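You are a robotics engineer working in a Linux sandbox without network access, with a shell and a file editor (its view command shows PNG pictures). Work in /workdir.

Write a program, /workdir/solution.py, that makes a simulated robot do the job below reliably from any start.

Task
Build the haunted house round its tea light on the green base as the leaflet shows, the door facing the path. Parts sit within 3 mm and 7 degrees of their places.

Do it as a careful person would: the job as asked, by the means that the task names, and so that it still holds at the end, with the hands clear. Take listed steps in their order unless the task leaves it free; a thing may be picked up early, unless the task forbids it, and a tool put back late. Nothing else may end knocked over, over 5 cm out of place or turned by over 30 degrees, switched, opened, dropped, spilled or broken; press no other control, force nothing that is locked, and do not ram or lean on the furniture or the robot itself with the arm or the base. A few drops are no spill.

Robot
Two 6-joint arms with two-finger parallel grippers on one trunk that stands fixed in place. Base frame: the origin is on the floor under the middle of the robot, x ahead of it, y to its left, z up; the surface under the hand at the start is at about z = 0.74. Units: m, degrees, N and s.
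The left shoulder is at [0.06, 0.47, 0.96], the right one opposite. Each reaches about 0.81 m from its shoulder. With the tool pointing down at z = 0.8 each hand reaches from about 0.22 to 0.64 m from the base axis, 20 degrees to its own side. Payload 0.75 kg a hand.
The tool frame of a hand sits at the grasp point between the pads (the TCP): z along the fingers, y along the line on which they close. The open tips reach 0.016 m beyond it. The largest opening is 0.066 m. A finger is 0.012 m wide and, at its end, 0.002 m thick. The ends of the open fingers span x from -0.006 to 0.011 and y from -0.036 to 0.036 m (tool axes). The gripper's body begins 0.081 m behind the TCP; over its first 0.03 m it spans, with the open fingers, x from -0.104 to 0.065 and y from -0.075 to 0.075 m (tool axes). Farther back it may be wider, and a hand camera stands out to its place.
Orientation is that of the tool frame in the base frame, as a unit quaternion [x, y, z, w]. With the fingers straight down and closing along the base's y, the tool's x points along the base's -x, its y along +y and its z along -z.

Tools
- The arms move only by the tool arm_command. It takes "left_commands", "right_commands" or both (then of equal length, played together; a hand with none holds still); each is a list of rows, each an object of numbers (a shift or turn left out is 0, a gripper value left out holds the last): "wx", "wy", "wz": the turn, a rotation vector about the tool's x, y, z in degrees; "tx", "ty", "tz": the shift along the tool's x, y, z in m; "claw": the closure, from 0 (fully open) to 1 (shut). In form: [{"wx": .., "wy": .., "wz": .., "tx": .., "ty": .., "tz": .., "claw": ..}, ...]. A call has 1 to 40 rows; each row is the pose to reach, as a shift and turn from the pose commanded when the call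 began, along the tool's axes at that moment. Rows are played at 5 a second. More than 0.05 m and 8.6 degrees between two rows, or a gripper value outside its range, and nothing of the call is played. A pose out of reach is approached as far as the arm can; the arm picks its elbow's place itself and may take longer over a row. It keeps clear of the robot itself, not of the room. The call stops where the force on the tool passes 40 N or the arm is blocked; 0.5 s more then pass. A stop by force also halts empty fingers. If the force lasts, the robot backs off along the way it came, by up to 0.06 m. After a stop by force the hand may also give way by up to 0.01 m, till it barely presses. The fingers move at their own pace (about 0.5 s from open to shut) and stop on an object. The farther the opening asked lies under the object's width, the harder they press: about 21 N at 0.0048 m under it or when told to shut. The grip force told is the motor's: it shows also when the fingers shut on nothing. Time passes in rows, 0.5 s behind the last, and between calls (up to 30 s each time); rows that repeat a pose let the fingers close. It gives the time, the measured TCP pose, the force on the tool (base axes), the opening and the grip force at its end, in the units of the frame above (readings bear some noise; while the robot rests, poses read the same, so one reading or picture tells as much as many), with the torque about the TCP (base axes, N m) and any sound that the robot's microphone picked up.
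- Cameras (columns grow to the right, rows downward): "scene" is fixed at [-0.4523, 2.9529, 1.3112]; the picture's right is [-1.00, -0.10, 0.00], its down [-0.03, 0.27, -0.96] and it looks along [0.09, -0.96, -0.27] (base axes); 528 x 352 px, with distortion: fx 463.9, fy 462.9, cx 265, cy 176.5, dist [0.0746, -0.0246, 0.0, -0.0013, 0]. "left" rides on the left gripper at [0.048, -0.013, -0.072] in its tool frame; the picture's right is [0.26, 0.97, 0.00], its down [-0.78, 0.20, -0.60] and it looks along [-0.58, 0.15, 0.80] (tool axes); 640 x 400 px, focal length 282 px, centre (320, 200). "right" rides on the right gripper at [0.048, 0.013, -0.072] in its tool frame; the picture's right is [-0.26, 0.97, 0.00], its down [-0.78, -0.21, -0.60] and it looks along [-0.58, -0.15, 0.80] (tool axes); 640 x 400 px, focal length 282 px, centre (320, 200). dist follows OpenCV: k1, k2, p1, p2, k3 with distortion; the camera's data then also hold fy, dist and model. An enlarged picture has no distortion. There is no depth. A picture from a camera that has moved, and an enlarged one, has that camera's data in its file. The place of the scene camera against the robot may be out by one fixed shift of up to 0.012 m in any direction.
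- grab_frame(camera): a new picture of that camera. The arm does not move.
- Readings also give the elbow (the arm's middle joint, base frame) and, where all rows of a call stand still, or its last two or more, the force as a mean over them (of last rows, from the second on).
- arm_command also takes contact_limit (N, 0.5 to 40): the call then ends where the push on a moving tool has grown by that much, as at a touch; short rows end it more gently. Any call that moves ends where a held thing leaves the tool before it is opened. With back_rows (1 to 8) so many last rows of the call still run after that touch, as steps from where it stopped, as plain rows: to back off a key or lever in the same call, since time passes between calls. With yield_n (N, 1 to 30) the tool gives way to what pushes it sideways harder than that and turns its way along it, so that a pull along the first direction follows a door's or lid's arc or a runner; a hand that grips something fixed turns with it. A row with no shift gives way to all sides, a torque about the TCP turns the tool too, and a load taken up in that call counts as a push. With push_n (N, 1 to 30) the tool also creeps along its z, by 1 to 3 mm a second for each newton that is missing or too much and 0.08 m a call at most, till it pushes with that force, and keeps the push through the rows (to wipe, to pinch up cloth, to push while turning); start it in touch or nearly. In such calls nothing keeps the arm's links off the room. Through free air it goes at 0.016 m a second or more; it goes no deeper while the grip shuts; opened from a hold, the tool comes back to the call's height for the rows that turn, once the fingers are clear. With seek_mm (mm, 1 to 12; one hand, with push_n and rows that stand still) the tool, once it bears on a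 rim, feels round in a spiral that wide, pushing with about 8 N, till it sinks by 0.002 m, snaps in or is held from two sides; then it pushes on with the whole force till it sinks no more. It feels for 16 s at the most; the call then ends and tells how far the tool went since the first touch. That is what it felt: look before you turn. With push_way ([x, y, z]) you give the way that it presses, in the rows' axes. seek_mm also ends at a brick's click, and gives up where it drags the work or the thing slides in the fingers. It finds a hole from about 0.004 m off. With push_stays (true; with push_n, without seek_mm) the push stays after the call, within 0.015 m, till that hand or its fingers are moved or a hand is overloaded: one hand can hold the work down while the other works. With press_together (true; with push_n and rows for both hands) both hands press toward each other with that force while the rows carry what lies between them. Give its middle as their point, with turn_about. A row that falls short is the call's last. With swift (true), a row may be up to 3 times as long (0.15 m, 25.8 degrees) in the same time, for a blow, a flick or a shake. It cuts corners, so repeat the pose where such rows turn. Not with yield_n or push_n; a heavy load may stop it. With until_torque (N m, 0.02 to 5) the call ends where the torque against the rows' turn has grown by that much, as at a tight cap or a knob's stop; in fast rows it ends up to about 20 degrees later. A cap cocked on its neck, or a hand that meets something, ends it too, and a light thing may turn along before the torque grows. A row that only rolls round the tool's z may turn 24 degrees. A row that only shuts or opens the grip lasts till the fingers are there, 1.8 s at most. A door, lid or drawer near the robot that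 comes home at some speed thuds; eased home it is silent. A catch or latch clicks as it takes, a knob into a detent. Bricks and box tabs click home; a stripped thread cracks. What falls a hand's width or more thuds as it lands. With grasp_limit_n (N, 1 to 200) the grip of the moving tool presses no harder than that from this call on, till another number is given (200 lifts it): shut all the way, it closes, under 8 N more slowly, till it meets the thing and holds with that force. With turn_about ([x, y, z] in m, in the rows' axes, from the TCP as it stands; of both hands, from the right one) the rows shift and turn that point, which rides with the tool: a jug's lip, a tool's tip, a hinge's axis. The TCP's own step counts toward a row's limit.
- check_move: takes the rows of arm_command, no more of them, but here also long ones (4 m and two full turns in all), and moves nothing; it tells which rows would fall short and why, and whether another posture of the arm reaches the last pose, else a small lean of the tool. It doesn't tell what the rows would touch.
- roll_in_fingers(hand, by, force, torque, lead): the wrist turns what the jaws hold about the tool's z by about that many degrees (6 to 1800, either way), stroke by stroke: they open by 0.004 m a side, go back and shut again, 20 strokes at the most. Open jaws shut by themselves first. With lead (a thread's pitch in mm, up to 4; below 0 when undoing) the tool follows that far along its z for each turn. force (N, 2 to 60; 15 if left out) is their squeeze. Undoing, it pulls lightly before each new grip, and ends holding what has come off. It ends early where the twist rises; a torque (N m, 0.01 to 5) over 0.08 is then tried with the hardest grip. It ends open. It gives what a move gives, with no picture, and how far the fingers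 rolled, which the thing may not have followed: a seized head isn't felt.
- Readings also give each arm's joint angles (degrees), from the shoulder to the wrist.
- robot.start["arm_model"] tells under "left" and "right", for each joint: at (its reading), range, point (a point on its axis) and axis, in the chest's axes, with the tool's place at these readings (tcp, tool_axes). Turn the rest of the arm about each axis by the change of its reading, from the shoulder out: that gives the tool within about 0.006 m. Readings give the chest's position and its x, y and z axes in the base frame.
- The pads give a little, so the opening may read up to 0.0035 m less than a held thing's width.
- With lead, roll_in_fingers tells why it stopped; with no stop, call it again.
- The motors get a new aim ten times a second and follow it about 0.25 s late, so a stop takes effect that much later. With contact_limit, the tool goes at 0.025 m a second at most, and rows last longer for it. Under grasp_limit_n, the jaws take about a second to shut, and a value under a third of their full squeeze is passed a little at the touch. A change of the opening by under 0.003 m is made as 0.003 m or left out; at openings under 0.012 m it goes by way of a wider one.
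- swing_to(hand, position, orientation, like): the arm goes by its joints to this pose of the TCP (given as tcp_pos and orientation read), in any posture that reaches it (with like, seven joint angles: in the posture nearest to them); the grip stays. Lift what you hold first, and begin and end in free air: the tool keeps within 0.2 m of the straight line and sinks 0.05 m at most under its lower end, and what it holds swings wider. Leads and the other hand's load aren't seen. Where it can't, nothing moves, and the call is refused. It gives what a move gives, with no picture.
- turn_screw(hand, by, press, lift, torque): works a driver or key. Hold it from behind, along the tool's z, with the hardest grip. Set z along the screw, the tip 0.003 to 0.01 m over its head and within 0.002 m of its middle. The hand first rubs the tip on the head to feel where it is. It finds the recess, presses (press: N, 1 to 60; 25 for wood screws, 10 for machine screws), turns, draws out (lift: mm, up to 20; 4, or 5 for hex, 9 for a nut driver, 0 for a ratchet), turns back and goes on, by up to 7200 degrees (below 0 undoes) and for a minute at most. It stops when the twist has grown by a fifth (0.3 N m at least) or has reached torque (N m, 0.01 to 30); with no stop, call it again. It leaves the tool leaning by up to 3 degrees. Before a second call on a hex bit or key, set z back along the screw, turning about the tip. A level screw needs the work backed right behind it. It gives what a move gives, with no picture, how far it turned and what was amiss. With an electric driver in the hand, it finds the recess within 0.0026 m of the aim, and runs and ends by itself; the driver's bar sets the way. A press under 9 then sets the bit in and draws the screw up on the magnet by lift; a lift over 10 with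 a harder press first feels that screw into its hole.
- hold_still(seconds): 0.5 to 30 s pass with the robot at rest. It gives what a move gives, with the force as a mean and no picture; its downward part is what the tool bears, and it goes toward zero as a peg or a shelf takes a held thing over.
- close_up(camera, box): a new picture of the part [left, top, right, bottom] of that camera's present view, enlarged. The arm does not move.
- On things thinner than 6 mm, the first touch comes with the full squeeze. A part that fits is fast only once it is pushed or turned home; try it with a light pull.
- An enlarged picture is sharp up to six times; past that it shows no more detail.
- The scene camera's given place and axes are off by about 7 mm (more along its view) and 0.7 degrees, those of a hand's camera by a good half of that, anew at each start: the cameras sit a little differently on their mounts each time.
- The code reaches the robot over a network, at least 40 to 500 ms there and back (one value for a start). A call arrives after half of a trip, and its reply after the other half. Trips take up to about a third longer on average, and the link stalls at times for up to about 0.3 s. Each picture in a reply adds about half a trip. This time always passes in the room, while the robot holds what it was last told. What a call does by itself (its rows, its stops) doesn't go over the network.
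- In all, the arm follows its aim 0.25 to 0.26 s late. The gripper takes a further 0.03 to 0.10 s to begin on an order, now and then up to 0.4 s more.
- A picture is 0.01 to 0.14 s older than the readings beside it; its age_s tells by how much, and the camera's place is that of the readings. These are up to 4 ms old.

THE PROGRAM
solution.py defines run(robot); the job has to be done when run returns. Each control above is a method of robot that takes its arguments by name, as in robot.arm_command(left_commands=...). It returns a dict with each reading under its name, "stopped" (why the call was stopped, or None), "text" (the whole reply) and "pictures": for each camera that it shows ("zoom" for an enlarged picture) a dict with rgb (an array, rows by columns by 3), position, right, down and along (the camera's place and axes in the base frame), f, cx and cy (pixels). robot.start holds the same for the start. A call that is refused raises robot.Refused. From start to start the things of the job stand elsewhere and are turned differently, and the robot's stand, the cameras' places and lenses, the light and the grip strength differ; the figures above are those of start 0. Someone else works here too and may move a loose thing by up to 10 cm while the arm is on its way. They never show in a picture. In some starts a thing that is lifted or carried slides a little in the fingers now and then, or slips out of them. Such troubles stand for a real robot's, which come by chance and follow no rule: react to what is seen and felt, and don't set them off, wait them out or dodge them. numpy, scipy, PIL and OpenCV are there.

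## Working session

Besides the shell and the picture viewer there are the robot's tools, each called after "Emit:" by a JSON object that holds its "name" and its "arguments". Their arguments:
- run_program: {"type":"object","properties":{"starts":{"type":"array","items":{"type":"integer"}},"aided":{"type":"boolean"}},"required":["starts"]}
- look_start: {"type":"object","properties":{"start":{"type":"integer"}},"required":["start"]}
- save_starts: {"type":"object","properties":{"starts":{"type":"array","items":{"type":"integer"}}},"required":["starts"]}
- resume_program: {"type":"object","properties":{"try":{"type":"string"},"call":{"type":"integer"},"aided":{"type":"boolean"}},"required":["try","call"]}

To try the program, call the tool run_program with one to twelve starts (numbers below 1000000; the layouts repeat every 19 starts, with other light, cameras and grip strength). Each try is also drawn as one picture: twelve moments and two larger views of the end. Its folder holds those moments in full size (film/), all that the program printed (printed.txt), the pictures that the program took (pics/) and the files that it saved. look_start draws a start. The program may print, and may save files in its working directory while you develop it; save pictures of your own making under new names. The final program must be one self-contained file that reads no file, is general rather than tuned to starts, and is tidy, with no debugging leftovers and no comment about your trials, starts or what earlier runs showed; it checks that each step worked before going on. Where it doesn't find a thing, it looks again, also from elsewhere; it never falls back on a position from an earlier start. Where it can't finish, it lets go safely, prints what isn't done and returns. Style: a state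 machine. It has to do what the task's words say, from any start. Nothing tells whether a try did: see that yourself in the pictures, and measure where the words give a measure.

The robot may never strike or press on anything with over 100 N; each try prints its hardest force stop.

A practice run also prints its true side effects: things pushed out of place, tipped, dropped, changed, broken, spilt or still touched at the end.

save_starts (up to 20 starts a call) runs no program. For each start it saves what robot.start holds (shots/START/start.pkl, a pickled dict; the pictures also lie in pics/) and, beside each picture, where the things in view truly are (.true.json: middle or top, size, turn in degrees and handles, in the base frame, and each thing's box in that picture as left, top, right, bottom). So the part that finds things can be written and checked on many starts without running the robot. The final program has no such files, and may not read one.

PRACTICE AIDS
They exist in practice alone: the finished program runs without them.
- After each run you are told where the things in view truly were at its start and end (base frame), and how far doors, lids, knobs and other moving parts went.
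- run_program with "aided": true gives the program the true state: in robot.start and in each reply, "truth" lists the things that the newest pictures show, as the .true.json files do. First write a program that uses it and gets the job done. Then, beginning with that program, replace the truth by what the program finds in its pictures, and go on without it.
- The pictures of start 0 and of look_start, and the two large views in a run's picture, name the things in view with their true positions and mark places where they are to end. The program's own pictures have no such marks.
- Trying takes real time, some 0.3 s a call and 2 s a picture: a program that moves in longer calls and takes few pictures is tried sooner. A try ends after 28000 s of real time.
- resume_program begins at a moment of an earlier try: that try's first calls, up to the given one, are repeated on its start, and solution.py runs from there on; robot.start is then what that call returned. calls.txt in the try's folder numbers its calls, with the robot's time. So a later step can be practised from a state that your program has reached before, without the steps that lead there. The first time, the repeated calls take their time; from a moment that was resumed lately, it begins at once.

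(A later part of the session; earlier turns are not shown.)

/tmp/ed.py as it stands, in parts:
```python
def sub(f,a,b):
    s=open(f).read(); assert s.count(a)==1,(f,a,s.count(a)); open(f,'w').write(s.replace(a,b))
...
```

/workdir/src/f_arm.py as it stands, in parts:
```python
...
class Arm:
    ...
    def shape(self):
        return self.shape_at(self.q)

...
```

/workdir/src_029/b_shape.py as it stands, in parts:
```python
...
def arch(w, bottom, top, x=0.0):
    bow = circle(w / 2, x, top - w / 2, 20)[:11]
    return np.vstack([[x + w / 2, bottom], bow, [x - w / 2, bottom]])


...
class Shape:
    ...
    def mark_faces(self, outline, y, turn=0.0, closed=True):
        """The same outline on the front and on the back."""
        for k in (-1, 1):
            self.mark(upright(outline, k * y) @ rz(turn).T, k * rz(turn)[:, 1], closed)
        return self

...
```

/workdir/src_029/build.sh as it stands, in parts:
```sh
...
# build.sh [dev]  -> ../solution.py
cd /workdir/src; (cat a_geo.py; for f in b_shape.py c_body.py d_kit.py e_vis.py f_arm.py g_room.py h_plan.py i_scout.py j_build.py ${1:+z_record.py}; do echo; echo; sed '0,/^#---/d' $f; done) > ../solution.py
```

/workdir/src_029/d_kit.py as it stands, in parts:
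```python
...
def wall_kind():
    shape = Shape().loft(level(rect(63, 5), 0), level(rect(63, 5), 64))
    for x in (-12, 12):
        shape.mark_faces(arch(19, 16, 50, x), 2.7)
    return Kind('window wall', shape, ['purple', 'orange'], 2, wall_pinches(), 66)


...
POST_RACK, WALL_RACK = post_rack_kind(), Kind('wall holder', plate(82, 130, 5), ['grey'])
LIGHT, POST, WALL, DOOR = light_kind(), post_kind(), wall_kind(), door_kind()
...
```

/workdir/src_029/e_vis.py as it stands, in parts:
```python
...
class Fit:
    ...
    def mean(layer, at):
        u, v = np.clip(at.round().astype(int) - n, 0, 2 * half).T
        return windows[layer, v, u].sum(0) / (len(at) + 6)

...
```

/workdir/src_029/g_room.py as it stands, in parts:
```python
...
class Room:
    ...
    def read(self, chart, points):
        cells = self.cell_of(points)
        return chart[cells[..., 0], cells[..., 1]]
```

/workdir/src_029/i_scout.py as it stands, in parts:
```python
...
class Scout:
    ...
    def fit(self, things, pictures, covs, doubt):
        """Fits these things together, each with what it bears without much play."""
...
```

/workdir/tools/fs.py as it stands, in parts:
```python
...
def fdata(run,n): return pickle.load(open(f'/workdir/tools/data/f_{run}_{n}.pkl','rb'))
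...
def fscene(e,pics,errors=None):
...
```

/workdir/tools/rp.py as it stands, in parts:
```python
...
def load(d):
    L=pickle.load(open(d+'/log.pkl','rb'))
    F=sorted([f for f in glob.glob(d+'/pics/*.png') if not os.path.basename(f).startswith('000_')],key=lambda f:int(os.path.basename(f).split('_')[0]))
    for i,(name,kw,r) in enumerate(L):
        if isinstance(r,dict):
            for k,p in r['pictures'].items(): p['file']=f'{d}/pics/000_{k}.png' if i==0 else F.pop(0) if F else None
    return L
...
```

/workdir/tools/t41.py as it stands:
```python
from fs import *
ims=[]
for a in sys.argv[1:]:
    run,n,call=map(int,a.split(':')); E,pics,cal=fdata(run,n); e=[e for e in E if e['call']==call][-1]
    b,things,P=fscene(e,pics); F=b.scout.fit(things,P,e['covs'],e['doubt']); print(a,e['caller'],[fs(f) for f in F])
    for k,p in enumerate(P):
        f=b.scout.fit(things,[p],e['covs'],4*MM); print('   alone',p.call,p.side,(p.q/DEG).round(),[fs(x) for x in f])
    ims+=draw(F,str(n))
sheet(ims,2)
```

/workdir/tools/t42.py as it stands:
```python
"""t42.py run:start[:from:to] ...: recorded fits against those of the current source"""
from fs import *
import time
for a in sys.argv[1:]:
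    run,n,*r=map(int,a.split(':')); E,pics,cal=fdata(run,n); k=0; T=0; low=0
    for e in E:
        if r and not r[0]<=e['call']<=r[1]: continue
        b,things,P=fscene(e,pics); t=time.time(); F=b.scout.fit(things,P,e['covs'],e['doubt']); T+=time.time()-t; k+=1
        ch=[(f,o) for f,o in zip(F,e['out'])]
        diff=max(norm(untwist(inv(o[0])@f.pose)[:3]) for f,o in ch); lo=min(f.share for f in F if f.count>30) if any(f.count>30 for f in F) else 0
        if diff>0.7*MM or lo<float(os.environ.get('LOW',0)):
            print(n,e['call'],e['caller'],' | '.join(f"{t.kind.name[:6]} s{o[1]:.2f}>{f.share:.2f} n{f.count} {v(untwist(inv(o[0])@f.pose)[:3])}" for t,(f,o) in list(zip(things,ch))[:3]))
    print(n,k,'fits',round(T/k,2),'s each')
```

```bash
cd /workdir; cat src/e_vis.py
```

```text
from d_kit import *
#---
# ---------------------------------------------------------------- pictures

# Hue (degrees), saturation and brightness of each colour, taking the table for white.
COLOURS = {'green': ((75, 130), (0.33, 1), (0.15, 9)), 'purple': ((240, 305), (0.24, 1), (0.1, 9)),
           'red': ((-15, 10), (0.33, 1), (0.2, 9)), 'brown': ((8, 35), (0.28, 1), (0.1, 0.7)),
           'orange': ((12, 60), (0.3, 1), (0.4, 9)), 'dark': ((-40, 320), (0, 0.5), (0, 0.45)),
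           'grey': ((-40, 320), (0, 0.2), (0.3, 0.8)), 'cream': ((-40, 320), (0, 0.3), (1.1, 9)),
           'table': ((-40, 320), (0, 0.17), (0.62, 1.25))}
WORKTOP = np.array([[0.2, -0.56], [0.78, 0.56]])


class View:
    """What a hand camera sees from one pose of its tool."""

    def __init__(self, tool, mount, fingers):
        self.f, self.centre, self.size = FOCAL, np.array([319.5, 199.5]), np.array([640, 400])
        self.fingers, self.blockers = fingers, []
        self.put(tool, mount)

    def put(self, tool, mount):
        self.tool, self.camera = tool, tool @ mount
        self.eye, self.inward = self.camera[:3, 3], inv(self.camera)

    def among(self, bodies):
        """The same view with these bodies in the way, too."""
        view = copy.copy(self)
        view.blockers = self.blockers + [(body.shape, body.pose) for body in bodies]
        return view

    def project(self, points):
        P = apply(self.inward, points)
        return P[..., :2] / np.maximum(P[..., 2:], 1e-3) * self.f + self.centre

    def onto(self, uv, height=TABLE):
        """Where the rays through these pixels come down to a height, or else end far off."""
        xy = (np.asarray(uv, float) - self.centre) / self.f
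        rays = xy @ self.camera[:3, :2].T + self.camera[:3, 2]
        return self.eye + rays / np.maximum(rays[..., 2:] / (height - self.eye[2]), 0.5)

    def scale(self, point):
        """Pixels to the metre at this point."""
        return self.f / np.maximum(apply(self.inward, point)[..., 2], 0.02)

    def sees(self, points):
        uv = self.project(points)
        seen = ((uv >= 3) & (uv <= self.size - 4)).all(-1) & (apply(self.inward, points)[:, 2] > 0.02)
        for shape, pose in [(self.fingers, self.tool)] + self.blockers:
            if seen.any():
                back = inv(pose)
                margin = MM if shape is self.fingers else 0.2 * MM
                seen[seen] = ~shape.hides(apply(back, self.eye), apply(back, points[seen]), margin)
        return seen

    def edge_points(self, shape, pose, spacing=6.0):
        """Points on the shape's visible edges (own frame), their normals in the picture,
        and whether they lie on its outline, where the normal points outward."""
        eye = apply(inv(pose), self.eye)
        a, b, n1, n2 = shape.edges.transpose(1, 0, 2)
        sight = unit(eye - (a + b) / 2)
        f1, f2 = (n1 * sight).sum(1), (n2 * sight).sum(1)
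        outline = (f1 > 0) != (f2 > 0)
        shown = outline | (shape.marked & (np.minimum(f1, f2) > 0.1))
        run = self.project(apply(pose, b)) - self.project(apply(pose, a))
        due = np.where(shown & (norm(run) > 0.7), np.minimum(norm(run), 1500) / spacing, 0)
        count = np.diff(np.r_[0, np.cumsum(due)].round()).astype(int)
        k = np.repeat(np.arange(len(a)), count)
        s = (np.arange(len(k)) - np.repeat(np.cumsum(count) - count, count) + 0.5) / count[k]
        points = a[k] + s[:, None] * (b - a)[k]
        seen = self.sees(apply(pose, points))
        seen[seen] = ~shape.hides(eye, points[seen], -0.3 * MM)
        k, points = k[seen], points[seen]
        normals = unit(run)[k][:, ::-1] * [1, -1]
        outward = self.project(apply(pose, points + 1e-4 * (n1 + n2)[k])) - self.project(apply(pose, points))
        normals[(outward * normals).sum(1) < 0] *= -1
        return points, normals, outline[k]

    def rates(self, pose, points, normals):
        """How fast these edge points move along their normals as the pose is twisted."""
        seen = self.inward @ pose
        P = apply(seen, points)
        grad = np.c_[normals, -(P[:, :2] * normals).sum(1) / P[:, 2]] * (self.f / P[:, 2:]) @ seen[:3, :3]
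        return np.c_[grad, np.cross(points, grad)]

    def jitter(self, pose):
        """The covariance that the doubt about the camera's own pose lends to a pose seen by it."""
        lever = adjoint(inv(pose) @ self.camera)
        return lever @ spread(0.2, 0.05) @ lever.T


class Picture(View):
    def __init__(self, data, side, q, tool, mount, fingers, white):
        super().__init__(tool, mount, fingers)
        self.side, self.q = side, q
        self.rgb = np.ascontiguousarray(np.asarray(data['rgb'])[..., :3])
        self.f, self.centre = float(data['f']), np.array([data['cx'], data['cy']], float) - 0.5
        self.size = np.array(self.rgb.shape[1::-1])
        self.smooth = cv2.GaussianBlur(self.rgb.astype(np.float32), (0, 0), 0.8)
        self.white = self.table_colour(white)
        self.hsv = cv2.cvtColor(cv2.GaussianBlur(self.smooth, (0, 0), 0.8) / self.white, cv2.COLOR_RGB2HSV)
        self.hsv[self.hsv[..., 0] > 320, 0] -= 360
        self.hsv[..., 2] /= self.shade()

    def pixels(self, step):
        return np.stack(np.meshgrid(*[np.arange(step // 2, n, step) for n in self.size]), -1)

    def colour_at(self, uv):
        return cv2.remap(self.smooth, uv.astype(np.float32), None, cv2.INTER_LINEAR, borderMode=cv2.BORDER_REPLICATE)

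    def table_colour(self, earlier):
        uv = self.pixels(8)
        at = self.onto(uv)[..., :2]
        colours = self.colour_at(uv)[((at > WORKTOP[0]) & (at < WORKTOP[1])).all(-1)]
        ratios = colours / earlier
        pale = colours[(ratios.min(1) > 0.7 * ratios.max(1)) & (ratios.max(1) > 0.55)]
        return np.median(pale[pale.sum(1) >= np.median(pale.sum(1))], 0) if len(pale) > 200 else earlier

    def shade(self):
        """How bright the table is round each pixel."""
        bright = self.hsv[4::8, 4::8, 2]
        pale = np.float32((self.hsv[4::8, 4::8, 1] < 0.17) & (bright > 0.55))
        weight, total = (cv2.GaussianBlur(image, (0, 0), self.f / 80) + 0.02 for image in (pale, pale * bright))
        return cv2.resize(total / weight, tuple(self.size))

    def mask(self, colours):
        return np.any([cv2.inRange(self.hsv, *np.array(COLOURS[name], float).T) for name in colours], 0)

    def shows(self, colours, uv):
        """Which of these pixels have one of the colours."""
        u, v = np.clip(uv.round().astype(int), 0, self.size - 1).T
        return self.mask(colours)[v, u]

    def hints(self, shape, colours, places):
        """The few among these places on the table where such a thing may stand, the likeliest first."""
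        uv = self.pixels(4)
        free = self.sees(self.onto(uv).reshape(-1, 3)).reshape(uv.shape[:2]).astype(np.uint8)
        free = cv2.resize(cv2.erode(free, np.ones((3, 3))), tuple(self.size), interpolation=cv2.INTER_NEAREST)
        sums = np.dstack([cv2.integral(free), cv2.integral(free * self.mask(colours))])
        middles = places + UP * shape.middle[2]
        at, half = self.project(middles), 0.6 * shape.radius * self.scale(middles)[:, None]

        def box(half):
            (a, b), (c, d) = np.clip([at - half, at + half], 0, self.size).round().astype(int).transpose(0, 2, 1)
            return sums[d, c] - sums[d, a] - sums[b, c] + sums[b, a]

        inner, ring = box(half), box(1.9 * half) - box(1.2 * half)
        score = inner[:, 1] / (inner[:, 0] + 1) - 1.5 * ring[:, 1] / (ring[:, 0] + 1)
        score[inner[:, 0] < 2.4 * half[:, 0] ** 2] = 0
        found = []
        while score.max() > 0.1 and len(found) < 3:
            found.append(places[score.argmax()])
            score[norm(places - found[-1]) < shape.radius] = 0
        return found

    def steps(self, uv, normals, reach):
        """The strongest steps of colour across each point: offsets (px) and strengths."""
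        t = np.arange(-reach - 2, reach + 3.0)
        line = uv[:, None] + t[:, None] * normals[:, None]
        colour = sum(self.colour_at(line + k * normals[:, None, ::-1] * [1, -1]) for k in (-1.5, 0, 1.5)) / 3
        g = norm(colour[:, 2:] - colour[:, :-2]) / 2
        left, mid, right = g[:, :-2], g[:, 1:-1], g[:, 2:]
        peak = np.where((mid > left) & (mid >= right) & (mid > 1.5), mid, 0)
        offset = t[2:-2] + 0.5 * (left - right) / np.minimum(left - 2 * mid + right, -1e-6)
        best = np.argsort(-peak, 1)[:, :max(4, reach // 4)]
        return np.take_along_axis(offset, best, 1), np.take_along_axis(peak, best, 1)


class Trace:
    """A shape's edge points in one picture, each with the steps of colour near it."""

    def __init__(self, picture, shape, pose, reach):
        self.picture = picture
        self.spacing = np.clip(shape.radius * picture.scale(apply(pose, shape.middle)) / 12, 2, 6)
        self.points, self.normals, _ = picture.edge_points(shape, pose, self.spacing)
        if len(self.points):
            self.uv = picture.project(apply(pose, self.points))
            self.offsets, strengths = picture.steps(self.uv, self.normals, reach)
            self.trust = strengths / (strengths + 5) * np.sqrt(strengths / np.maximum(strengths[:, :1], 1e-6))

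    def weights(self, moved, scale):
        """How well each step suits its point when that has moved so far along its normal."""
        return self.trust * np.clip(1 - ((moved[..., None] - self.offsets) / scale) ** 2, 0, 1) ** 2

    def misfit(self, pose, scale, wedded):
        """How far each point lies from its likeliest step (px), and how much that counts.
        Wedded points keep to the steps on which they began."""
        moved = ((self.picture.project(apply(pose, self.points)) - self.uv) * self.normals).sum(1)
        weights = self.weights(moved * (not wedded), scale)
        return moved - self.offsets[np.arange(len(moved)), weights.argmax(1)], weights.max(1)


class Fit:
    """A shape's pose in some pictures; it is expected near a pose that is good to `cov`."""

    def __init__(self, pictures, shape, pose, cov, expected=None):
        self.pictures, self.shape, self.pose, self.cov = pictures, shape, pose, cov
        self.expected, self.prior = pose if expected is None else expected, np.linalg.inv(cov)
        self.count = self.met = 0               # edge points looked for, and found

    @property
    def share(self):
        return self.met / (self.count + 4)

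    @property
    def good(self):
        return self.share > 0.62 and self.count > 30

    @property
    def worth(self):
        return (self.met / (self.count + 4) - 0.55) * np.sqrt(self.count)

    def tint(self, colours):
        """How much of the shape's rim has these colours in the first picture."""
        picture = self.pictures[0]
        points, normals, outline = picture.edge_points(self.shape, self.pose, 3)
        inside = picture.project(apply(self.pose, points)) - 2.5 * normals
        return picture.shows(colours, inside[outline]).sum() / (outline.sum() + 1)


def fit_edges(fits, doubt, guides=None):
    """Moves the shapes, which may be off by `doubt`, till their edges lie on those of the
    pictures. All cameras but the first may give a little. Guides, if given, are the poses
    in which each shape has been found in each picture by itself."""
    cameras = [picture.camera for picture in fits[0].pictures]
    drifts = np.zeros((len(cameras), 6))
    prior = block_diag(*[fit.prior for fit in fits], *[np.linalg.inv(spread(1, 0.15) * (1 if k else 1e-6))
                                                       for k in range(len(cameras))])
    first = int(np.clip(doubt * fits[0].pictures[0].scale(fits[0].pose[:3, 3]), 4, 24))

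    def seen(i, k):
        return cameras[k] @ twist(drifts[k]) @ inv(cameras[k]) @ fits[i].pose

    for reach in sorted({first, (first + 4) // 2, (first + 12) // 4, 4, 3}, reverse=True):
        guided = bool(guides) and reach == first
        traces = [(i, k, Trace(picture, fit.shape, guides[i][k] if guided else seen(i, k), reach))
                  for i, fit in enumerate(fits) for k, picture in enumerate(fit.pictures)]
        for scale in np.array([1.3, 1.0, 0.75, 0.55, 0.5]) * reach:
            H = prior.copy()
            g = prior @ np.r_[[untwist(inv(fit.expected) @ fit.pose) for fit in fits], drifts].ravel()
            tally = np.zeros((len(fits), 2), int)
            for i, k, trace in traces:
                if len(trace.points):
                    pose = seen(i, k)
                    e, w = trace.misfit(pose, scale, guided)
                    J = trace.picture.rates(pose, trace.points, trace.normals)
                    J = np.c_[J, J @ adjoint(inv(pose) @ cameras[k])]
                    weighted = J.T * w * trace.spacing / 1.5 / scale ** 2
                    used = np.r_[6 * i + np.arange(6), 6 * (len(fits) + k) + np.arange(6)]
                    H[np.ix_(used, used)] += weighted @ J
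                    g[used] += weighted @ e
                    tally[i] += len(e), ((w > 0.08) & (np.abs(e) < 1.2)).sum()
            cov = np.linalg.inv(H)
            steps = -(cov @ g).reshape(-1, 6)
            drifts += steps[len(fits):]
            for i, fit in enumerate(fits):
                fit.pose, fit.cov = fit.pose @ twist(steps[i]), cov[6 * i:6 * i + 6, 6 * i:6 * i + 6]
                fit.count, fit.met = tally[i]
    return fits


def voted(picture, shape, pose, doubt):
    """The pose, shifted across the view by up to `doubt` to the few places where most of its edges are met."""
    scale = picture.scale(apply(pose, shape.middle))
    reach = int(np.clip(doubt * scale, 6, 32))
    trace, shifts = Trace(picture, shape, pose, reach), grid(*[np.arange(-reach, reach + 1, 1.5)] * 2)
    if len(trace.points):
        votes = trace.weights(shifts @ trace.normals.T, 2.5).max(-1).sum(-1) * (1 - 0.1 * (norm(shifts) / reach) ** 2)
        for _ in range(3):
            best = shifts[votes.argmax()]
            votes[norm(shifts - best) < 4] = 0
            yield shift(picture.camera[:3, :2] @ best / scale) @ pose


def fit_alone(fit, picture, doubt):
    """The best pose of a shape in one picture, whose camera may be well off."""
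    def fitted(pose, reach):
        return fit_edges([Fit([picture], fit.shape, pose, fit.cov + spread(2, 0.3), fit.expected)], reach)[0]

    best = fitted(fit.expected, 1.5 * doubt)
    for first in (True, False):
        for pose in voted(picture, fit.shape, fit.expected if first else best.pose, 9 * MM):
            if best.share < 0.88:
                best = max(best, fitted(pose, 2 * MM), key=lambda fit: fit.worth)
    return best.pose


def fit_surely(fits, doubt):
    """Like fit_edges; where that leaves a doubt, each shape is also sought in each picture by itself."""
    fresh = [copy.copy(fit) for fit in fits]
    if min(fit.share for fit in fit_edges(fits, doubt)) > 0.88:
        return fits
    guides = [[fit_alone(fit, picture, doubt) for picture in fit.pictures] for fit in fresh]
    return max(fits, fit_edges(fresh, 0, guides), key=lambda fits: sum(fit.worth for fit in fits))


def search(picture, shape, colours, poses, window, fineness=32):
    """Slides the shape on the level by up to `window` from each of these poses, which lie
    together, to where it suits the picture best. Returns the scores and the poses."""
    scores, poses = np.full(len(poses), -1.0), np.array(poses)
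    middle = apply(poses[0], shape.middle)
    scale = picture.scale(middle)
    cell = max(1.0, shape.radius * scale / fineness)
    n = int(np.ceil(window * scale / cell))
    half = int(1.6 * shape.radius * scale / cell) + 5
    corner = picture.project(middle) - (half + n) * cell
    if not np.all(np.abs(corner) < 3000):
        return scores, poses
    warp = np.c_[np.eye(2), -corner] / cell
    size = (2 * (half + n) + 1,) * 2
    small, tint = (cv2.warpAffine(cv2.GaussianBlur(image, (0, 0), 0.45 * cell), warp, size,
                                  borderMode=cv2.BORDER_REPLICATE)
                   for image in (picture.smooth, picture.mask(colours).astype(np.float32)))
    gy, gx = np.gradient(small, axis=(0, 1))
    across = np.array([norm(gx * np.cos(a) + gy * np.sin(a)) for a in np.arange(8) * np.pi / 8], np.float32)
    most = across.max(0) + 1e-6
    answers = [cv2.blur(cv2.dilate(a, np.ones((3, 3))), (3, 3)) for a in (across / most) ** 8 * most ** 2 / (most ** 2 + 25)]
    windows = sliding_window_view(np.array(answers + [tint]), (2 * n + 1,) * 2, (1, 2))

    def mean(layer, at):
        u, v = np.clip(at.round().astype(int) - n, 0, 2 * half).T
        return windows[layer, v, u].sum(0) / (len(at) + 6)

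    for k, pose in enumerate(poses):
        points, normals, outline = picture.edge_points(shape, pose, min(fineness / 12, 2.5) * cell)
        at = (picture.project(apply(pose, points)) - corner) / cell
        way = np.round(np.arctan2(normals[:, 1], normals[:, 0]) * 8 / np.pi).astype(int) % 8
        score = mean(way, at) + 0.4 * mean(8, (at - 1.5 * normals)[outline]) - 0.2 * mean(8, (at + 2 * normals)[outline])
        v, u = np.unravel_index(score.argmax(), score.shape)
        here = apply(pose, shape.middle)
        scores[k] = score.max()
        pose[:3, 3] += picture.onto(picture.project(here) + (np.array([u, v]) - n) * cell, here[2]) - here
    return scores, poses


def find(picture, shape, colours, poses, window, doubts):
    """The best fit that a search from these poses leads to; `doubts` as for level_spread."""
    scores, poses = search(picture, shape, colours, poses, window)
    return max((fit_edges([Fit([picture], shape, pose, level_spread(pose, *doubts))], shape.radius / 10)[0]
                for pose in poses[np.argsort(-scores)[:4]]), key=lambda fit: fit.worth)


def search_both(pictures, shape, colours, poses, window, fineness):
    """The poses, each put where the searches in two pictures agree, the best first."""
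    scores, found = zip(*[search(picture, shape, colours, poses, window, fineness) for picture in pictures])
    middles = apply(np.array(found), shape.middle[None])[..., 0, :]
    rays = unit(middles - [[picture.eye] for picture in pictures])
    across = np.eye(3) * 1.001 - rays[..., None] * rays[..., None, :]
    meeting = np.linalg.solve(across.sum(0), (across @ middles[..., None]).sum(0))[..., 0]
    apart = norm(np.cross(rays, meeting - middles)).sum(0) / shape.radius
    return (shift(meeting - middles[0]) @ found[0])[np.argsort(apart - np.sum(scores, 0))]


def tumble(pictures, shape, colours, near):
    """Fits, in two pictures, of a shape that lies near this pose at whatever slant."""
    chance, middle, fits = np.random.default_rng(0), shift(shape.middle), []

    def turned(pose, quaternions):
        return np.r_[[pose], pose @ middle @ frame(Rotation.from_quat(quaternions).as_matrix()) @ inv(middle)]

    def jostled(pose, turn, count):
        return turned(pose, np.c_[chance.normal(0, turn * DEG / 2, (count, 3)), np.ones(count)])

    for poses, tries in ((jostled(near, 15, 80), 3), (turned(near, chance.normal(size=(700, 4))), 8)):
        for pose in search_both(pictures, shape, colours, poses, 0.03, 12)[:tries]:
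            for fineness, turn in ((16, 10), (24, 5), (32, 2.5)):
                pose = search_both(pictures, shape, colours, jostled(pose, turn, 24), shape.radius / 4, fineness)[0]
            fits += fit_edges([Fit(pictures, shape, pose, spread(5, 8))], shape.radius / 10)
    flipped = turned(max(fits, key=lambda fit: fit.worth).pose, np.eye(4)[:3])[1:]
    return fits + [fit_edges([Fit(pictures, shape, pose, spread(5, 8))], shape.radius / 10)[0] for pose in flipped]
```

```bash
cd /workdir/src; python - <<'E'
exec(open('/tmp/ed.py').read())
sub('d_kit.py',"""        shape.mark_faces(arch(19, 16, 50, x), 2.7)
""","""        shape.mark_faces(arch(19, 16, 50, x), 2.7).mark_faces(arch(15, 18, 48, x), 2.2)
""")
E
cd ../tools; export OMP_NUM_THREADS=1; (LOW=0.75 python t42.py 29:139 28:117 > /tmp/a.txt 2>&1 &  LOW=0.75 python t42.py 28:119 28:123 > /tmp/b.txt 2>&1; wait); cut -c1-220 /tmp/a.txt /tmp/b.txt; python t41.py 29:139:301
```

```text
139 297 gauge base s0.89>0.89 n1237 [0.0 -0.0 0.0] | window s0.78>0.73 n238 [3.7 0.5 0.0]
139 299 gauge base s0.90>0.90 n1876 [-0.0 -0.0 0.0] | window s0.77>0.77 n387 [2.3 0.0 0.0]
139 301 gauge base s0.90>0.90 n2553 [0.0 -0.0 -0.0] | window s0.79>0.86 n452 [2.2 0.1 0.0]
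139 308 refit window s0.94>0.88 n133 [-1.8 -0.6 -0.3]
139 39 fits 0.58 s each
117 245 gauge base s0.66>0.90 n923 [0.0 -0.1 0.0] | window s0.67>0.75 n148 [-1.4 -2.4 -0.9]
117 261 sight window s0.88>0.95 n261 [4.0 0.2 1.3] | base s0.70>0.90 n900 [0.1 -0.2 -0.3]
117 261 sight window s0.79>0.96 n261 [4.3 -0.0 0.7] | base s0.71>0.90 n900 [0.1 -0.1 -0.3]
117 285 gauge base s0.64>0.69 n1035 [-0.1 -0.2 -0.4]
117 285 gauge base s0.62>0.69 n1075 [0.1 0.1 0.3] | window s0.44>0.39 n170 [-2.1 2.0 6.1]
117 287 gauge base s0.64>0.71 n1790 [0.0 0.1 0.2]
117 287 gauge base s0.64>0.67 n1786 [0.2 0.3 0.5] | window s0.34>0.32 n252 [-3.3 3.0 -3.0]
117 289 gauge base s0.65>0.69 n2756 [0.0 0.0 0.1]
117 289 gauge base s0.65>0.67 n2750 [0.1 0.3 0.4] | window s0.35>0.31 n424 [-6.9 1.0 -8.7]
117 290 gauge base s0.56>0.56 n803 [0.0 0.0 0.0]
117 290 refit base s0.56>0.56 n796 [0.0 0.0 0.0]
117 290 gauge base s0.56>0.56 n793 [-0.0 0.0 -0.0] | window s0.29>0.29 n227 [0.6 -1.4 1.1]
117 329 sight window s0.59>0.57 n191 [-0.1 0.0 0.1] | base s0.79>0.80 n893 [0.0 -0.0 -0.0]
117 329 sight window s0.47>0.58 n169 [-1.1 -0.2 4.2] | base s0.77>0.79 n893 [0.0 0.0 -0.0]
117 335 gauge base s0.87>0.88 n971 [0.0 0.0 0.1] | window s0.34>0.44 n230 [-3.2 5.5 -0.4]
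117 337 gauge base s0.85>0.84 n1673 [0.0 0.0 -0.0] | window s0.37>0.44 n274 [-1.2 3.7 -2.2]
117 339 gauge base s0.84>0.83 n2405 [-0.0 -0.0 0.0] | window s0.34>0.38 n354 [-1.9 4.4 -3.0]
117 340 gauge base s0.72>0.72 n887 [0.0 0.0 0.0]
117 340 gauge base s0.72>0.71 n910 [0.0 0.0 0.0] | window s0.37>0.37 n192 [6.9 -4.3 1.6]
117 345 refit window s0.74>0.82 n88 [3.5 0.6 0.1]
117 356 sight window s0.54>0.82 n249 [-0.5 -0.7 -8.8] | base s0.84>0.84 n1101 [-0.0 0.0 0.1]
117 374 sight window s0.91>0.83 n109 [-0.2 0.0 -0.1] | base s0.74>0.74 n1114 [0.0 0.0 0.0]
117 374 sight window s0.89>0.88 n110 [-0.1 0.0 -0.0] | base s0.74>0.74 n1113 [-0.0 0.0 0.0]
117 410 sight window s0.97>0.97 n257 [0.0 -0.0 -0.0] | base s0.74>0.73 n980 [-0.0 0.0 -0.0]
117 410 sight window s0.97>0.97 n259 [0.0 -0.0 0.0] | base s0.75>0.74 n982 [-0.0 -0.0 -0.0]
117 430 gauge base s0.44>0.74 n1112 [3.3 0.2 0.4]
117 430 refit base s0.49>0.79 n662 [5.1 1.7 -3.1]
117 430 gauge base s0.75>0.75 n1154 [0.0 -0.0 0.1] | window s0.55>0.68 n181 [2.3 2.5 1.8]
117 432 gauge base s0.74>0.74 n1811 [0.0 0.0 0.0]
117 432 gauge base s0.72>0.72 n1809 [0.0 -0.0 0.0] | window s0.48>0.49 n304 [0.3 2.4 0.1]
117 434 gauge base s0.71>0.72 n2325 [0.0 -0.0 -0.0]
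117 434 gauge base s0.72>0.72 n2359 [0.0 0.0 0.0] | window s0.47>0.48 n380 [0.2 0.0 -0.0]
117 435 gauge base s0.61>0.61 n622 [0.0 0.0 0.0]
117 435 refit base s0.62>0.62 n621 [0.0 0.0 0.0]
117 435 gauge base s0.61>0.62 n603 [0.0 -0.0 -0.0] | window s0.63>0.59 n218 [0.1 0.3 -0.5]
117 453 sight window s0.78>0.81 n258 [-2.1 0.0 -0.3] | base s0.52>0.69 n864 [0.3 -0.5 0.6]
117 453 refit base s0.45>0.67 n608 [0.4 1.6 0.6]
117 453 sight window s0.77>0.81 n258 [-1.2 -0.0 0.5] | base s0.60>0.70 n867 [0.1 -2.0 0.3]
117 456 sight window s0.90>0.94 n289 [-2.5 -0.1 0.1] | base s0.72>0.81 n1112 [0.0 -2.9 0.2]
117 456 sight window s0.91>0.94 n289 [-0.6 -0.1 0.4] | base s0.44>0.81 n1112 [0.2 -2.3 0.5]
117 484 gauge base s0.41>0.68 n998 [6.3 0.2 -0.4]
117 484 refit base s0.42>0.74 n656 [12.5 -0.2 -0.2]
117 484 gauge base s0.59>0.70 n1154 [-2.3 -2.6 0.3] | window s0.42>0.63 n209 [-3.8 5.4 2.4]
117 486 gauge base s0.63>0.72 n1836 [-0.1 0.0 -0.1]
117 486 gauge base s0.59>0.73 n1795 [-0.1 0.2 -0.2] | window s0.44>0.53 n284 [-0.5 -2.9 -0.5]
117 488 gauge base s0.65>0.76 n2443 [-0.1 0.2 -0.1] | window s0.43>0.53 n442 [0.4 0.3 0.7]
117 489 gauge base s0.65>0.65 n550 [0.0 0.0 0.0]
117 489 gauge base s0.65>0.65 n631 [0.0 -0.0 -0.0] | window s0.67>0.63 n232 [0.1 -0.3 -0.3]
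117 494 refit window s0.83>0.84 n227 [1.8 1.7 -0.2]
117 506 sight window s0.87>0.88 n260 [-0.0 0.0 0.1] | base s0.71>0.71 n900 [0.0 0.0 0.0]
117 506 sight window s0.86>0.86 n262 [-0.0 0.0 0.0] | base s0.72>0.72 n899 [0.0 0.0 0.0]
117 526 gauge base s0.65>0.65 n1037 [0.0 0.0 0.0]
117 526 gauge base s0.67>0.66 n1024 [0.0 0.0 0.0] | window s0.27>0.33 n108 [-2.9 -4.8 -10.6]
117 528 gauge base s0.66>0.66 n1780 [0.0 0.0 0.0]
117 528 gauge base s0.67>0.66 n1784 [-0.0 -0.0 0.0] | window s0.28>0.28 n257 [-0.5 0.2 -0.5]
117 530 gauge base s0.68>0.68 n2443 [-0.0 0.0 -0.0]
117 530 gauge base s0.68>0.68 n2477 [-0.0 0.0 -0.0] | window s0.33>0.29 n347 [0.5 0.5 0.1]
117 531 gauge base s0.63>0.63 n822 [0.0 0.0 0.0]
117 531 gauge base s0.62>0.62 n880 [0.0 0.0 -0.0] | window s0.28>0.34 n137 [-0.4 1.0 1.3]
117 556 sight window s0.55>0.95 n323 [-1.6 0.1 0.0]
117 566 sight window s0.93>0.86 n386 [-0.1 -0.1 0.1] | base s0.69>0.69 n1030 [0.0 0.0 0.0]
117 566 sight window s0.93>0.85 n381 [0.0 -0.1 0.2] | base s0.68>0.68 n1027 [0.0 0.0 0.0]
117 587 gauge base s0.68>0.68 n1126 [0.0 0.0 0.0]
117 587 gauge base s0.69>0.68 n1128 [0.0 0.0 0.0] | window s0.93>0.91 n146 [0.4 0.5 -0.1]
117 667 sight upper  s0.51>0.95 n478 [0.2 -0.8 -2.1] | base s0.82>0.82 n571 [0.8 -0.7 1.6]
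117 785 sight bat s0.31>0.85 n197 [5.7 -1.1 -6.9] | roof s0.94>0.94 n297 [-0.4 0.1 0.4]
117 801 gauge roof s0.94>0.92 n325 [0.1 0.0 -0.1] | bat s0.59>0.83 n259 [1.4 -0.5 -0.3]
117 803 gauge roof s0.95>0.93 n565 [-0.4 -0.0 0.0] | bat s0.62>0.83 n392 [1.1 0.3 -0.5]
117 822 sight graves s0.94>0.94 n184 [0.0 0.0 0.0] | base s0.69>0.69 n526 [0.0 0.0 0.0]
117 822 sight graves s0.93>0.93 n184 [0.0 0.0 0.0] | base s0.69>0.69 n522 [0.0 0.0 0.0]
117 836 gauge base s0.66>0.67 n428 [0.0 0.0 0.0]
117 836 gauge base s0.68>0.68 n405 [0.0 0.0 0.0] | graves s0.88>0.88 n127 [0.0 0.0 0.0]
117 853 sight tree s0.61>0.74 n246 [0.0 0.1 0.4] | base s0.79>0.79 n576 [0.1 -0.0 0.1]
117 872 gauge base s0.84>0.84 n436 [-0.0 0.0 -0.0] | upper  s0.95>0.94 n289 [-0.0 0.0 -0.0] | roof s0.93>0.93 n396 [-0.0 0.0 -0.0]
117 151 fits 0.82 s each
119 137 gauge base s0.98>0.98 n467 [-0.6 -0.6 1.0] | post s0.76>0.83 n256 [0.7 3.4 -3.8]
119 139 gauge base s0.98>0.98 n875 [0.4 0.3 -0.7] | post s0.61>0.84 n364 [0.5 6.5 -3.1]
119 173 gauge base s0.95>0.95 n910 [-0.0 -0.0 -0.0] | post s0.45>0.87 n303 [2.3 4.2 -1.7]
119 175 gauge base s0.95>0.96 n1432 [0.1 0.0 0.0] | post s0.56>0.87 n441 [1.6 4.5 0.0]
119 239 gauge base s0.61>0.95 n1245 [-0.1 0.0 -0.2] | post s0.75>0.88 n245 [-2.6 1.0 0.1]
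119 241 gauge base s0.69>0.94 n1908 [-0.1 0.0 -0.1] | post s0.69>0.88 n343 [-0.7 -1.6 1.1]
119 410 refit roof s0.34>0.36 n284 [3.9 -3.3 -1.7]
119 412 refit roof s0.28>0.34 n370 [-2.6 -5.4 0.1]
119 427 sight roof s0.74>0.94 n360 [-0.3 0.0 0.1] | upper  s0.93>0.94 n308 [0.4 -0.2 0.7]
119 427 sight roof s0.65>0.94 n360 [-0.3 0.0 0.0] | upper  s0.96>0.96 n299 [0.6 -0.2 2.1]
119 577 sight graves s0.74>0.88 n94 [0.0 0.2 2.0] | base s0.92>0.93 n573 [0.0 0.0 -0.0]
119 577 sight graves s0.69>0.88 n94 [-0.9 0.3 2.1] | base s0.93>0.93 n576 [-0.0 -0.0 -0.1]
119 591 sight graves s0.79>0.92 n70 [0.3 0.3 0.6] | base s0.92>0.92 n533 [0.0 -0.0 0.0]
119 596 sight graves s0.77>0.82 n92 [-0.0 0.2 1.9] | base s0.91>0.92 n577 [-0.0 -0.0 -0.1]
119 614 sight graves s0.75>0.76 n93 [-0.0 0.2 1.6] | base s0.92>0.92 n581 [-0.0 0.0 -0.0]
119 666 gauge base s0.72>0.92 n761 [-0.3 0.1 0.7]
119 666 gauge base s0.66>0.92 n754 [-0.7 0.2 0.8] | tree s0.67>0.84 n226 [-3.5 1.8 1.7]
119 670 gauge base s0.97>0.97 n316 [-0.0 -0.0 0.0] | upper  s0.96>0.97 n314 [-0.0 0.0 0.0] | roof s0.88>0.88 n294 [0.0 0.0 0.0]
119 90 fits 0.43 s each
123 222 refit base s0.46>0.94 n1021 [-1.1 3.2 1.9]
123 236 sight post s0.78>0.89 n214 [0.7 -0.2 -1.5] | base s0.77>0.94 n1107 [0.1 -4.3 0.0]
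123 250 sight post s0.78>0.90 n213 [0.8 -0.2 -1.6] | base s0.78>0.94 n1129 [0.2 -4.3 -0.2]
123 265 sight post s0.80>0.92 n212 [0.8 -0.2 -1.7] | base s0.78>0.94 n1122 [0.2 -4.2 -0.3]
123 280 sight post s0.78>0.89 n214 [0.9 -0.2 -1.7] | base s0.79>0.94 n1123 [0.2 -4.3 -0.1]
123 292 sight post s0.78>0.90 n213 [0.7 -0.1 -1.2] | base s0.78>0.94 n1119 [0.2 -4.3 -0.2]
123 32 fits 0.3 s each
29:139:301 gauge ['s0.90 n2553 d[-0.0 0.0 -1.0][-0.0 0.1 -0.0]', 's0.86 n452 d[-0.5 0.2 -0.0][-0.1 0.1 -0.1]']
   alone 296 left [ -57.   42.   65.   -2.   74. -155.] ['s0.84 n306 d[-0.0 0.0 -1.0][0.0 0.1 -0.0]', 's0.78 n116 d[1.2 -0.8 -1.6][-1.2 -0.3 -0.1]']
   alone 297 right [ 58. -38. 143.   3.  31. -18.] ['s0.91 n925 d[3.0 -1.4 -1.5][-0.3 0.1 -0.0]', 's0.82 n132 d[-1.9 -3.5 -1.8][0.0 2.3 -1.9]']
   alone 299 left [ -80.   20.   87.   25.   62. -131.] ['s0.90 n642 d[-1.1 0.5 -2.1][0.2 0.1 -0.1]', 's0.94 n136 d[0.1 0.8 -1.5][-0.1 0.0 -0.3]']
   alone 301 left [ -38.   28.   69.  -29.   73. -149.] ['s0.90 n683 d[-0.1 0.8 -1.1][0.0 0.2 0.0]', 's0.83 n84 d[-1.1 3.4 -0.4][2.6 1.2 0.6]']
```

```bash
cd /workdir/tools; export OMP_NUM_THREADS=1; cat > t45.py <<'E'
"""shares of fits with walls in them"""
from fs import *
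out={}
for a in sys.argv[1:]:
    run,n=map(int,a.split(':')); E,pics,cal=fdata(run,n)
    for e in E:
        b,things,P=fscene(e,pics)
        if not any(t.kind in (WALL,WALL_RACK) for t in things): continue
        F=b.scout.fit(things,P,e['covs'],e['doubt'])
        for t,f in zip(things,F):
            if t.kind in (WALL,WALL_RACK): out.setdefault((e['caller'],t.kind.name),[]).append((f.share,f.count))
for k,v_ in out.items(): v_=np.array(v_); print(k,len(v_),np.percentile(v_[:,0],[0,25,50,75]).round(2),v_[:,1].mean().round())
E
python t45.py 29:139 28:119 28:113 28:114 28:118; cd ../src; cp d_kit.py /tmp/d_new.py; cp ../src_029/d_kit.py d_kit.py; cd ../tools; echo old; python t45.py 29:139 28:119 28:113 28:114 28:118; cp /tmp/d_new.py ../src/d_kit.py;  python t41.py 29:139:297 29:139:299
```

```text
('find_door', 'wall holder') 12 [0.82 0.87 0.9  0.94] 735.0
('refit', 'wall holder') 18 [0.78 0.83 0.89 0.92] 435.0
('sight', 'window wall') 15 [0.77 0.81 0.85 0.86] 237.0
('gauge', 'window wall') 29 [0.   0.72 0.8  0.86] 148.0
('refit', 'window wall') 1 [0.88 0.88 0.88 0.88] 133.0
old
('find_door', 'wall holder') 12 [0.84 0.87 0.89 0.95] 655.0
('refit', 'wall holder') 18 [0.81 0.86 0.89 0.92] 403.0
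('sight', 'window wall') 15 [0.73 0.85 0.89 0.92] 188.0
('gauge', 'window wall') 29 [0.   0.7  0.8  0.89] 114.0
('refit', 'window wall') 1 [0.94 0.94 0.94 0.94] 106.0
29:139:297 gauge ['s0.89 n1237 d[-0.0 0.0 -0.9][-0.1 0.1 0.0]', 's0.73 n238 d[-0.5 -0.0 -0.1][-0.3 0.2 -0.2]']
   alone 296 left [ -57.   42.   65.   -2.   74. -155.] ['s0.83 n306 d[-0.0 0.1 -1.0][0.0 0.1 -0.1]', 's0.88 n72 d[1.1 0.0 -1.5][-0.5 0.4 -0.1]']
   alone 297 right [ 58. -38. 143.   3.  31. -18.] ['s0.91 n926 d[3.0 -1.4 -1.5][-0.3 0.1 -0.1]', 's0.76 n135 d[-1.6 -3.7 -2.1][0.1 2.4 -2.2]']
29:139:299 gauge ['s0.90 n1876 d[0.0 0.0 -1.0][-0.0 0.1 0.0]', 's0.77 n387 d[-0.5 -0.1 -0.0][-0.4 0.2 -0.1]']
   alone 296 left [ -57.   42.   65.   -2.   74. -155.] ['s0.83 n304 d[-0.0 0.0 -1.0][-0.0 0.1 -0.0]', 's0.83 n84 d[1.6 -1.0 -0.5][-1.2 -1.5 -0.3]']
   alone 297 right [ 58. -38. 143.   3.  31. -18.] ['s0.91 n927 d[3.0 -1.4 -1.5][-0.3 0.1 -0.0]', 's0.75 n135 d[-1.6 -3.8 -2.1][0.1 2.4 -2.1]']
   alone 299 left [ -80.   20.   87.   25.   62. -131.] ['s0.90 n641 d[-1.1 0.6 -2.1][0.2 0.1 -0.1]', 's0.94 n136 d[0.1 0.8 -1.5][-0.1 0.0 -0.3]']
```

```bash
cd /workdir; ls runs | tail -30; grep -n -i "setback" runs/029_start134/printed.txt; grep -n -i "stopped\|force" runs/029_start134/calls.txt | head; cat tools/calls.py; cat src/c_body.py | sed -n 1,150p | grep -n -i "pad\|def fingertips" 
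```

```text
027_start108
027_start109
027_start110
027_start111
028_start112
028_start113
028_start114
028_start115
028_start116
028_start117
028_start118
028_start119
028_start120
028_start121
028_start123
028_start130
029_start131
029_start132
029_start133
029_start134
029_start135
029_start136
029_start137
029_start138
029_start139
029_start140
029_start141
029_start142
030_start138
031_start135
1:Setback: the post did not go in
2:Setback: stopped in row 1 (left hand): the force on the tool passed its limit at 40 N (the readings are from after the stop); the commanded pose is now the measured one
3:Setback: the gravestone did not go in
4:Setback: stopped in row 8 (right hand): the held thing left the tool; the commanded pose is now the measured one
5:Setback: the gravestone did not go in
from rp import *
d=sys.argv[1]; L=pickle.load(open(d+'/log.pkl','rb'))
for i in range(int(sys.argv[2]),int(sys.argv[3])+1):
    n,k,r=L[i]
    if n in('arm_command','swing_to'):
        s=k.get('hand') or list(k)[0].split('_')[0]; rows=k.get(s+'_commands',[{}]); w=rows[-1]
        print(i,n[:3],s[0],len(rows),' '.join(f'{w.get(a,0)*m:.1f}' for a,m in zip(('tx','ty','tz','wx','wy','wz','claw'),(1e3,1e3,1e3,1,1,1,1))),'| t',r['time_s'],np.array(r[s+'_tcp_pos'])*1000,np.array(r[s+'_joint angles'])[[0,1,3,4,5,6]],'F',np.array(r[s+'_contact_force']),'w',r[s+'_width'],r[s+'_grip_force'],(r['stopped'] or '')[:40], ' '.join(l for l in r['text'].split('\n') if not re.match('(left|right|chest|time)',l))[:int(sys.argv[4]) if len(sys.argv)>4 else 0])
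    else: print(i,n,k)
14:PAD = np.array([0.003, 0.0, 0.008])             # where the fingers hold, in the tool's frame
98:def fingertips(openings):
```

```bash
cd /workdir/tools; python - <<'E'
from rp import *
import glob
for d in sorted(glob.glob('../runs/02[6789]_*')):
    try: L=pickle.load(open(d+'/log.pkl','rb'))
    except Exception as e: continue
    for i,(n,k,r) in enumerate(L):
        if isinstance(r,dict) and r.get('stopped') and 'force' in r['stopped']: print(d,i,r['stopped'][:70])
E
sed -n 85,150p ../src/c_body.py
```

```text
../runs/028_start118 461 stopped in row 1 (left hand): the force on the tool passed its limit a
../runs/029_start134 453 stopped in row 1 (left hand): the force on the tool passed its limit a
        R = np.stack([left, np.cross(ahead, left), ahead], -1) @ rz(roll) @ rx(-17 * DEG)
        return self.joints(frame(R, eye) @ inv(self.mount))

    def lookouts(self, point, distances, heights):
        """Postures with ease that look at the point from these distances and heights (degrees)."""
        sideways = np.radians(np.arange(-90, 91, 22.5))
        far, high, bearing, roll = grid(distances, np.radians(heights), sideways, sideways[::2]).T
        home = self.root[:3, 3] - point
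        eyes = point + far[:, None] * (rz(np.arctan2(home[1], home[0]) + bearing) @ ry(-high))[..., 0]
        postures = self.looking(eyes, point, roll)
        return postures[(ease(postures) > 0.3) & (np.abs(eyes[:, :2] - [0.32, 0]) < [0.3, 0.62]).all(1)]


def fingertips(openings):
    """The four corners of the fingers' ends at each of these openings, in the tool's frame."""
    corners = level(grid(FINGER[0, 1:3], (-1, 1)), FINGER[0, 0]) * MM
    return corners + np.multiply.outer(openings / 2, np.sign(corners) * [0, 1, 0])


def above(tools, height):
    """The tool frames, each raised as far as needed to keep its fingertips at this height."""
    return raised(tools, np.maximum(height - apply(tools, fingertips(0.0))[..., 2].min(-1), 0))


def backed(tools, distance=0.12):
    """The tool frames, each drawn back along its fingers."""
    return tools @ shift(-distance * UP)


def drawn(tools, distance):
    """The tool frames, each drawn up as steeply as can be with neither finger nearing the other's place."""
    closing = tools[..., :3, 1]
    return shift(np.multiply.outer(distance, unit(UP - closing * closing[..., 2:]))) @ tools


@functools.lru_cache
def finger_shape(opening):
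    """The fingers as they hide things from the cameras."""
    shape = Shape()
    for k in (-1, 1):
        rings = [level(rect(b - a, t, (a + b) / 2, k * (opening / MM + t) / 2), z) for z, a, b, t in FINGER]
        shape.lump(*rings[:2]).lump(*rings[1:])
    return shape


def arm_shape(elbow):
    """A hand without its fingers, and its forearm, in the tool's frame."""
    shape = Shape()
    for outline, front, back in ((rect(50, 156), -72, -120), (rect(182, 66, -17), -68, -128), (rect(90, 90), -120, -240)):
        shape.lump(level(outline, front), level(outline, back))
    cube = grid(*[(-35, 35)] * 3)
    return shape.lump(cube - UP * HAND / MM, cube + elbow / MM)


@functools.lru_cache
def hand_balls(opening):
    """Balls (x, y, z, radius) in the tool's frame that cover a hand with its two cameras."""
    balls = [(0, y, -96, 24) for y in np.linspace(-55, 55, 6)]
    balls += [(x, y, -101, 26) for x in (-35, -60, -82) for y in (-10, 10)]
    balls += [(56, -14, -84, 19), (56, 14, -84, 19), (30, 0, -96, 22), *[(0, 0, z, 42) for z in (-130, -165, -200)]]
    for z in (16.4, 11, 5, -2, -10, -19, -29, -40, -52, -66):
        a, b, t = (np.interp(-z, -FINGER[:, 0], FINGER[:, k]) for k in (1, 2, 3))
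        r = min(t / 2, 6)
        for x, y in grid(np.linspace(a + r / 2, b - r / 2, 3), np.unique([r, t - r])):
            balls += [(x, k * (opening / MM / 2 + y), min(z, 16.4 - r), r) for k in (-1, 1)]
    return np.array(balls) * MM
```

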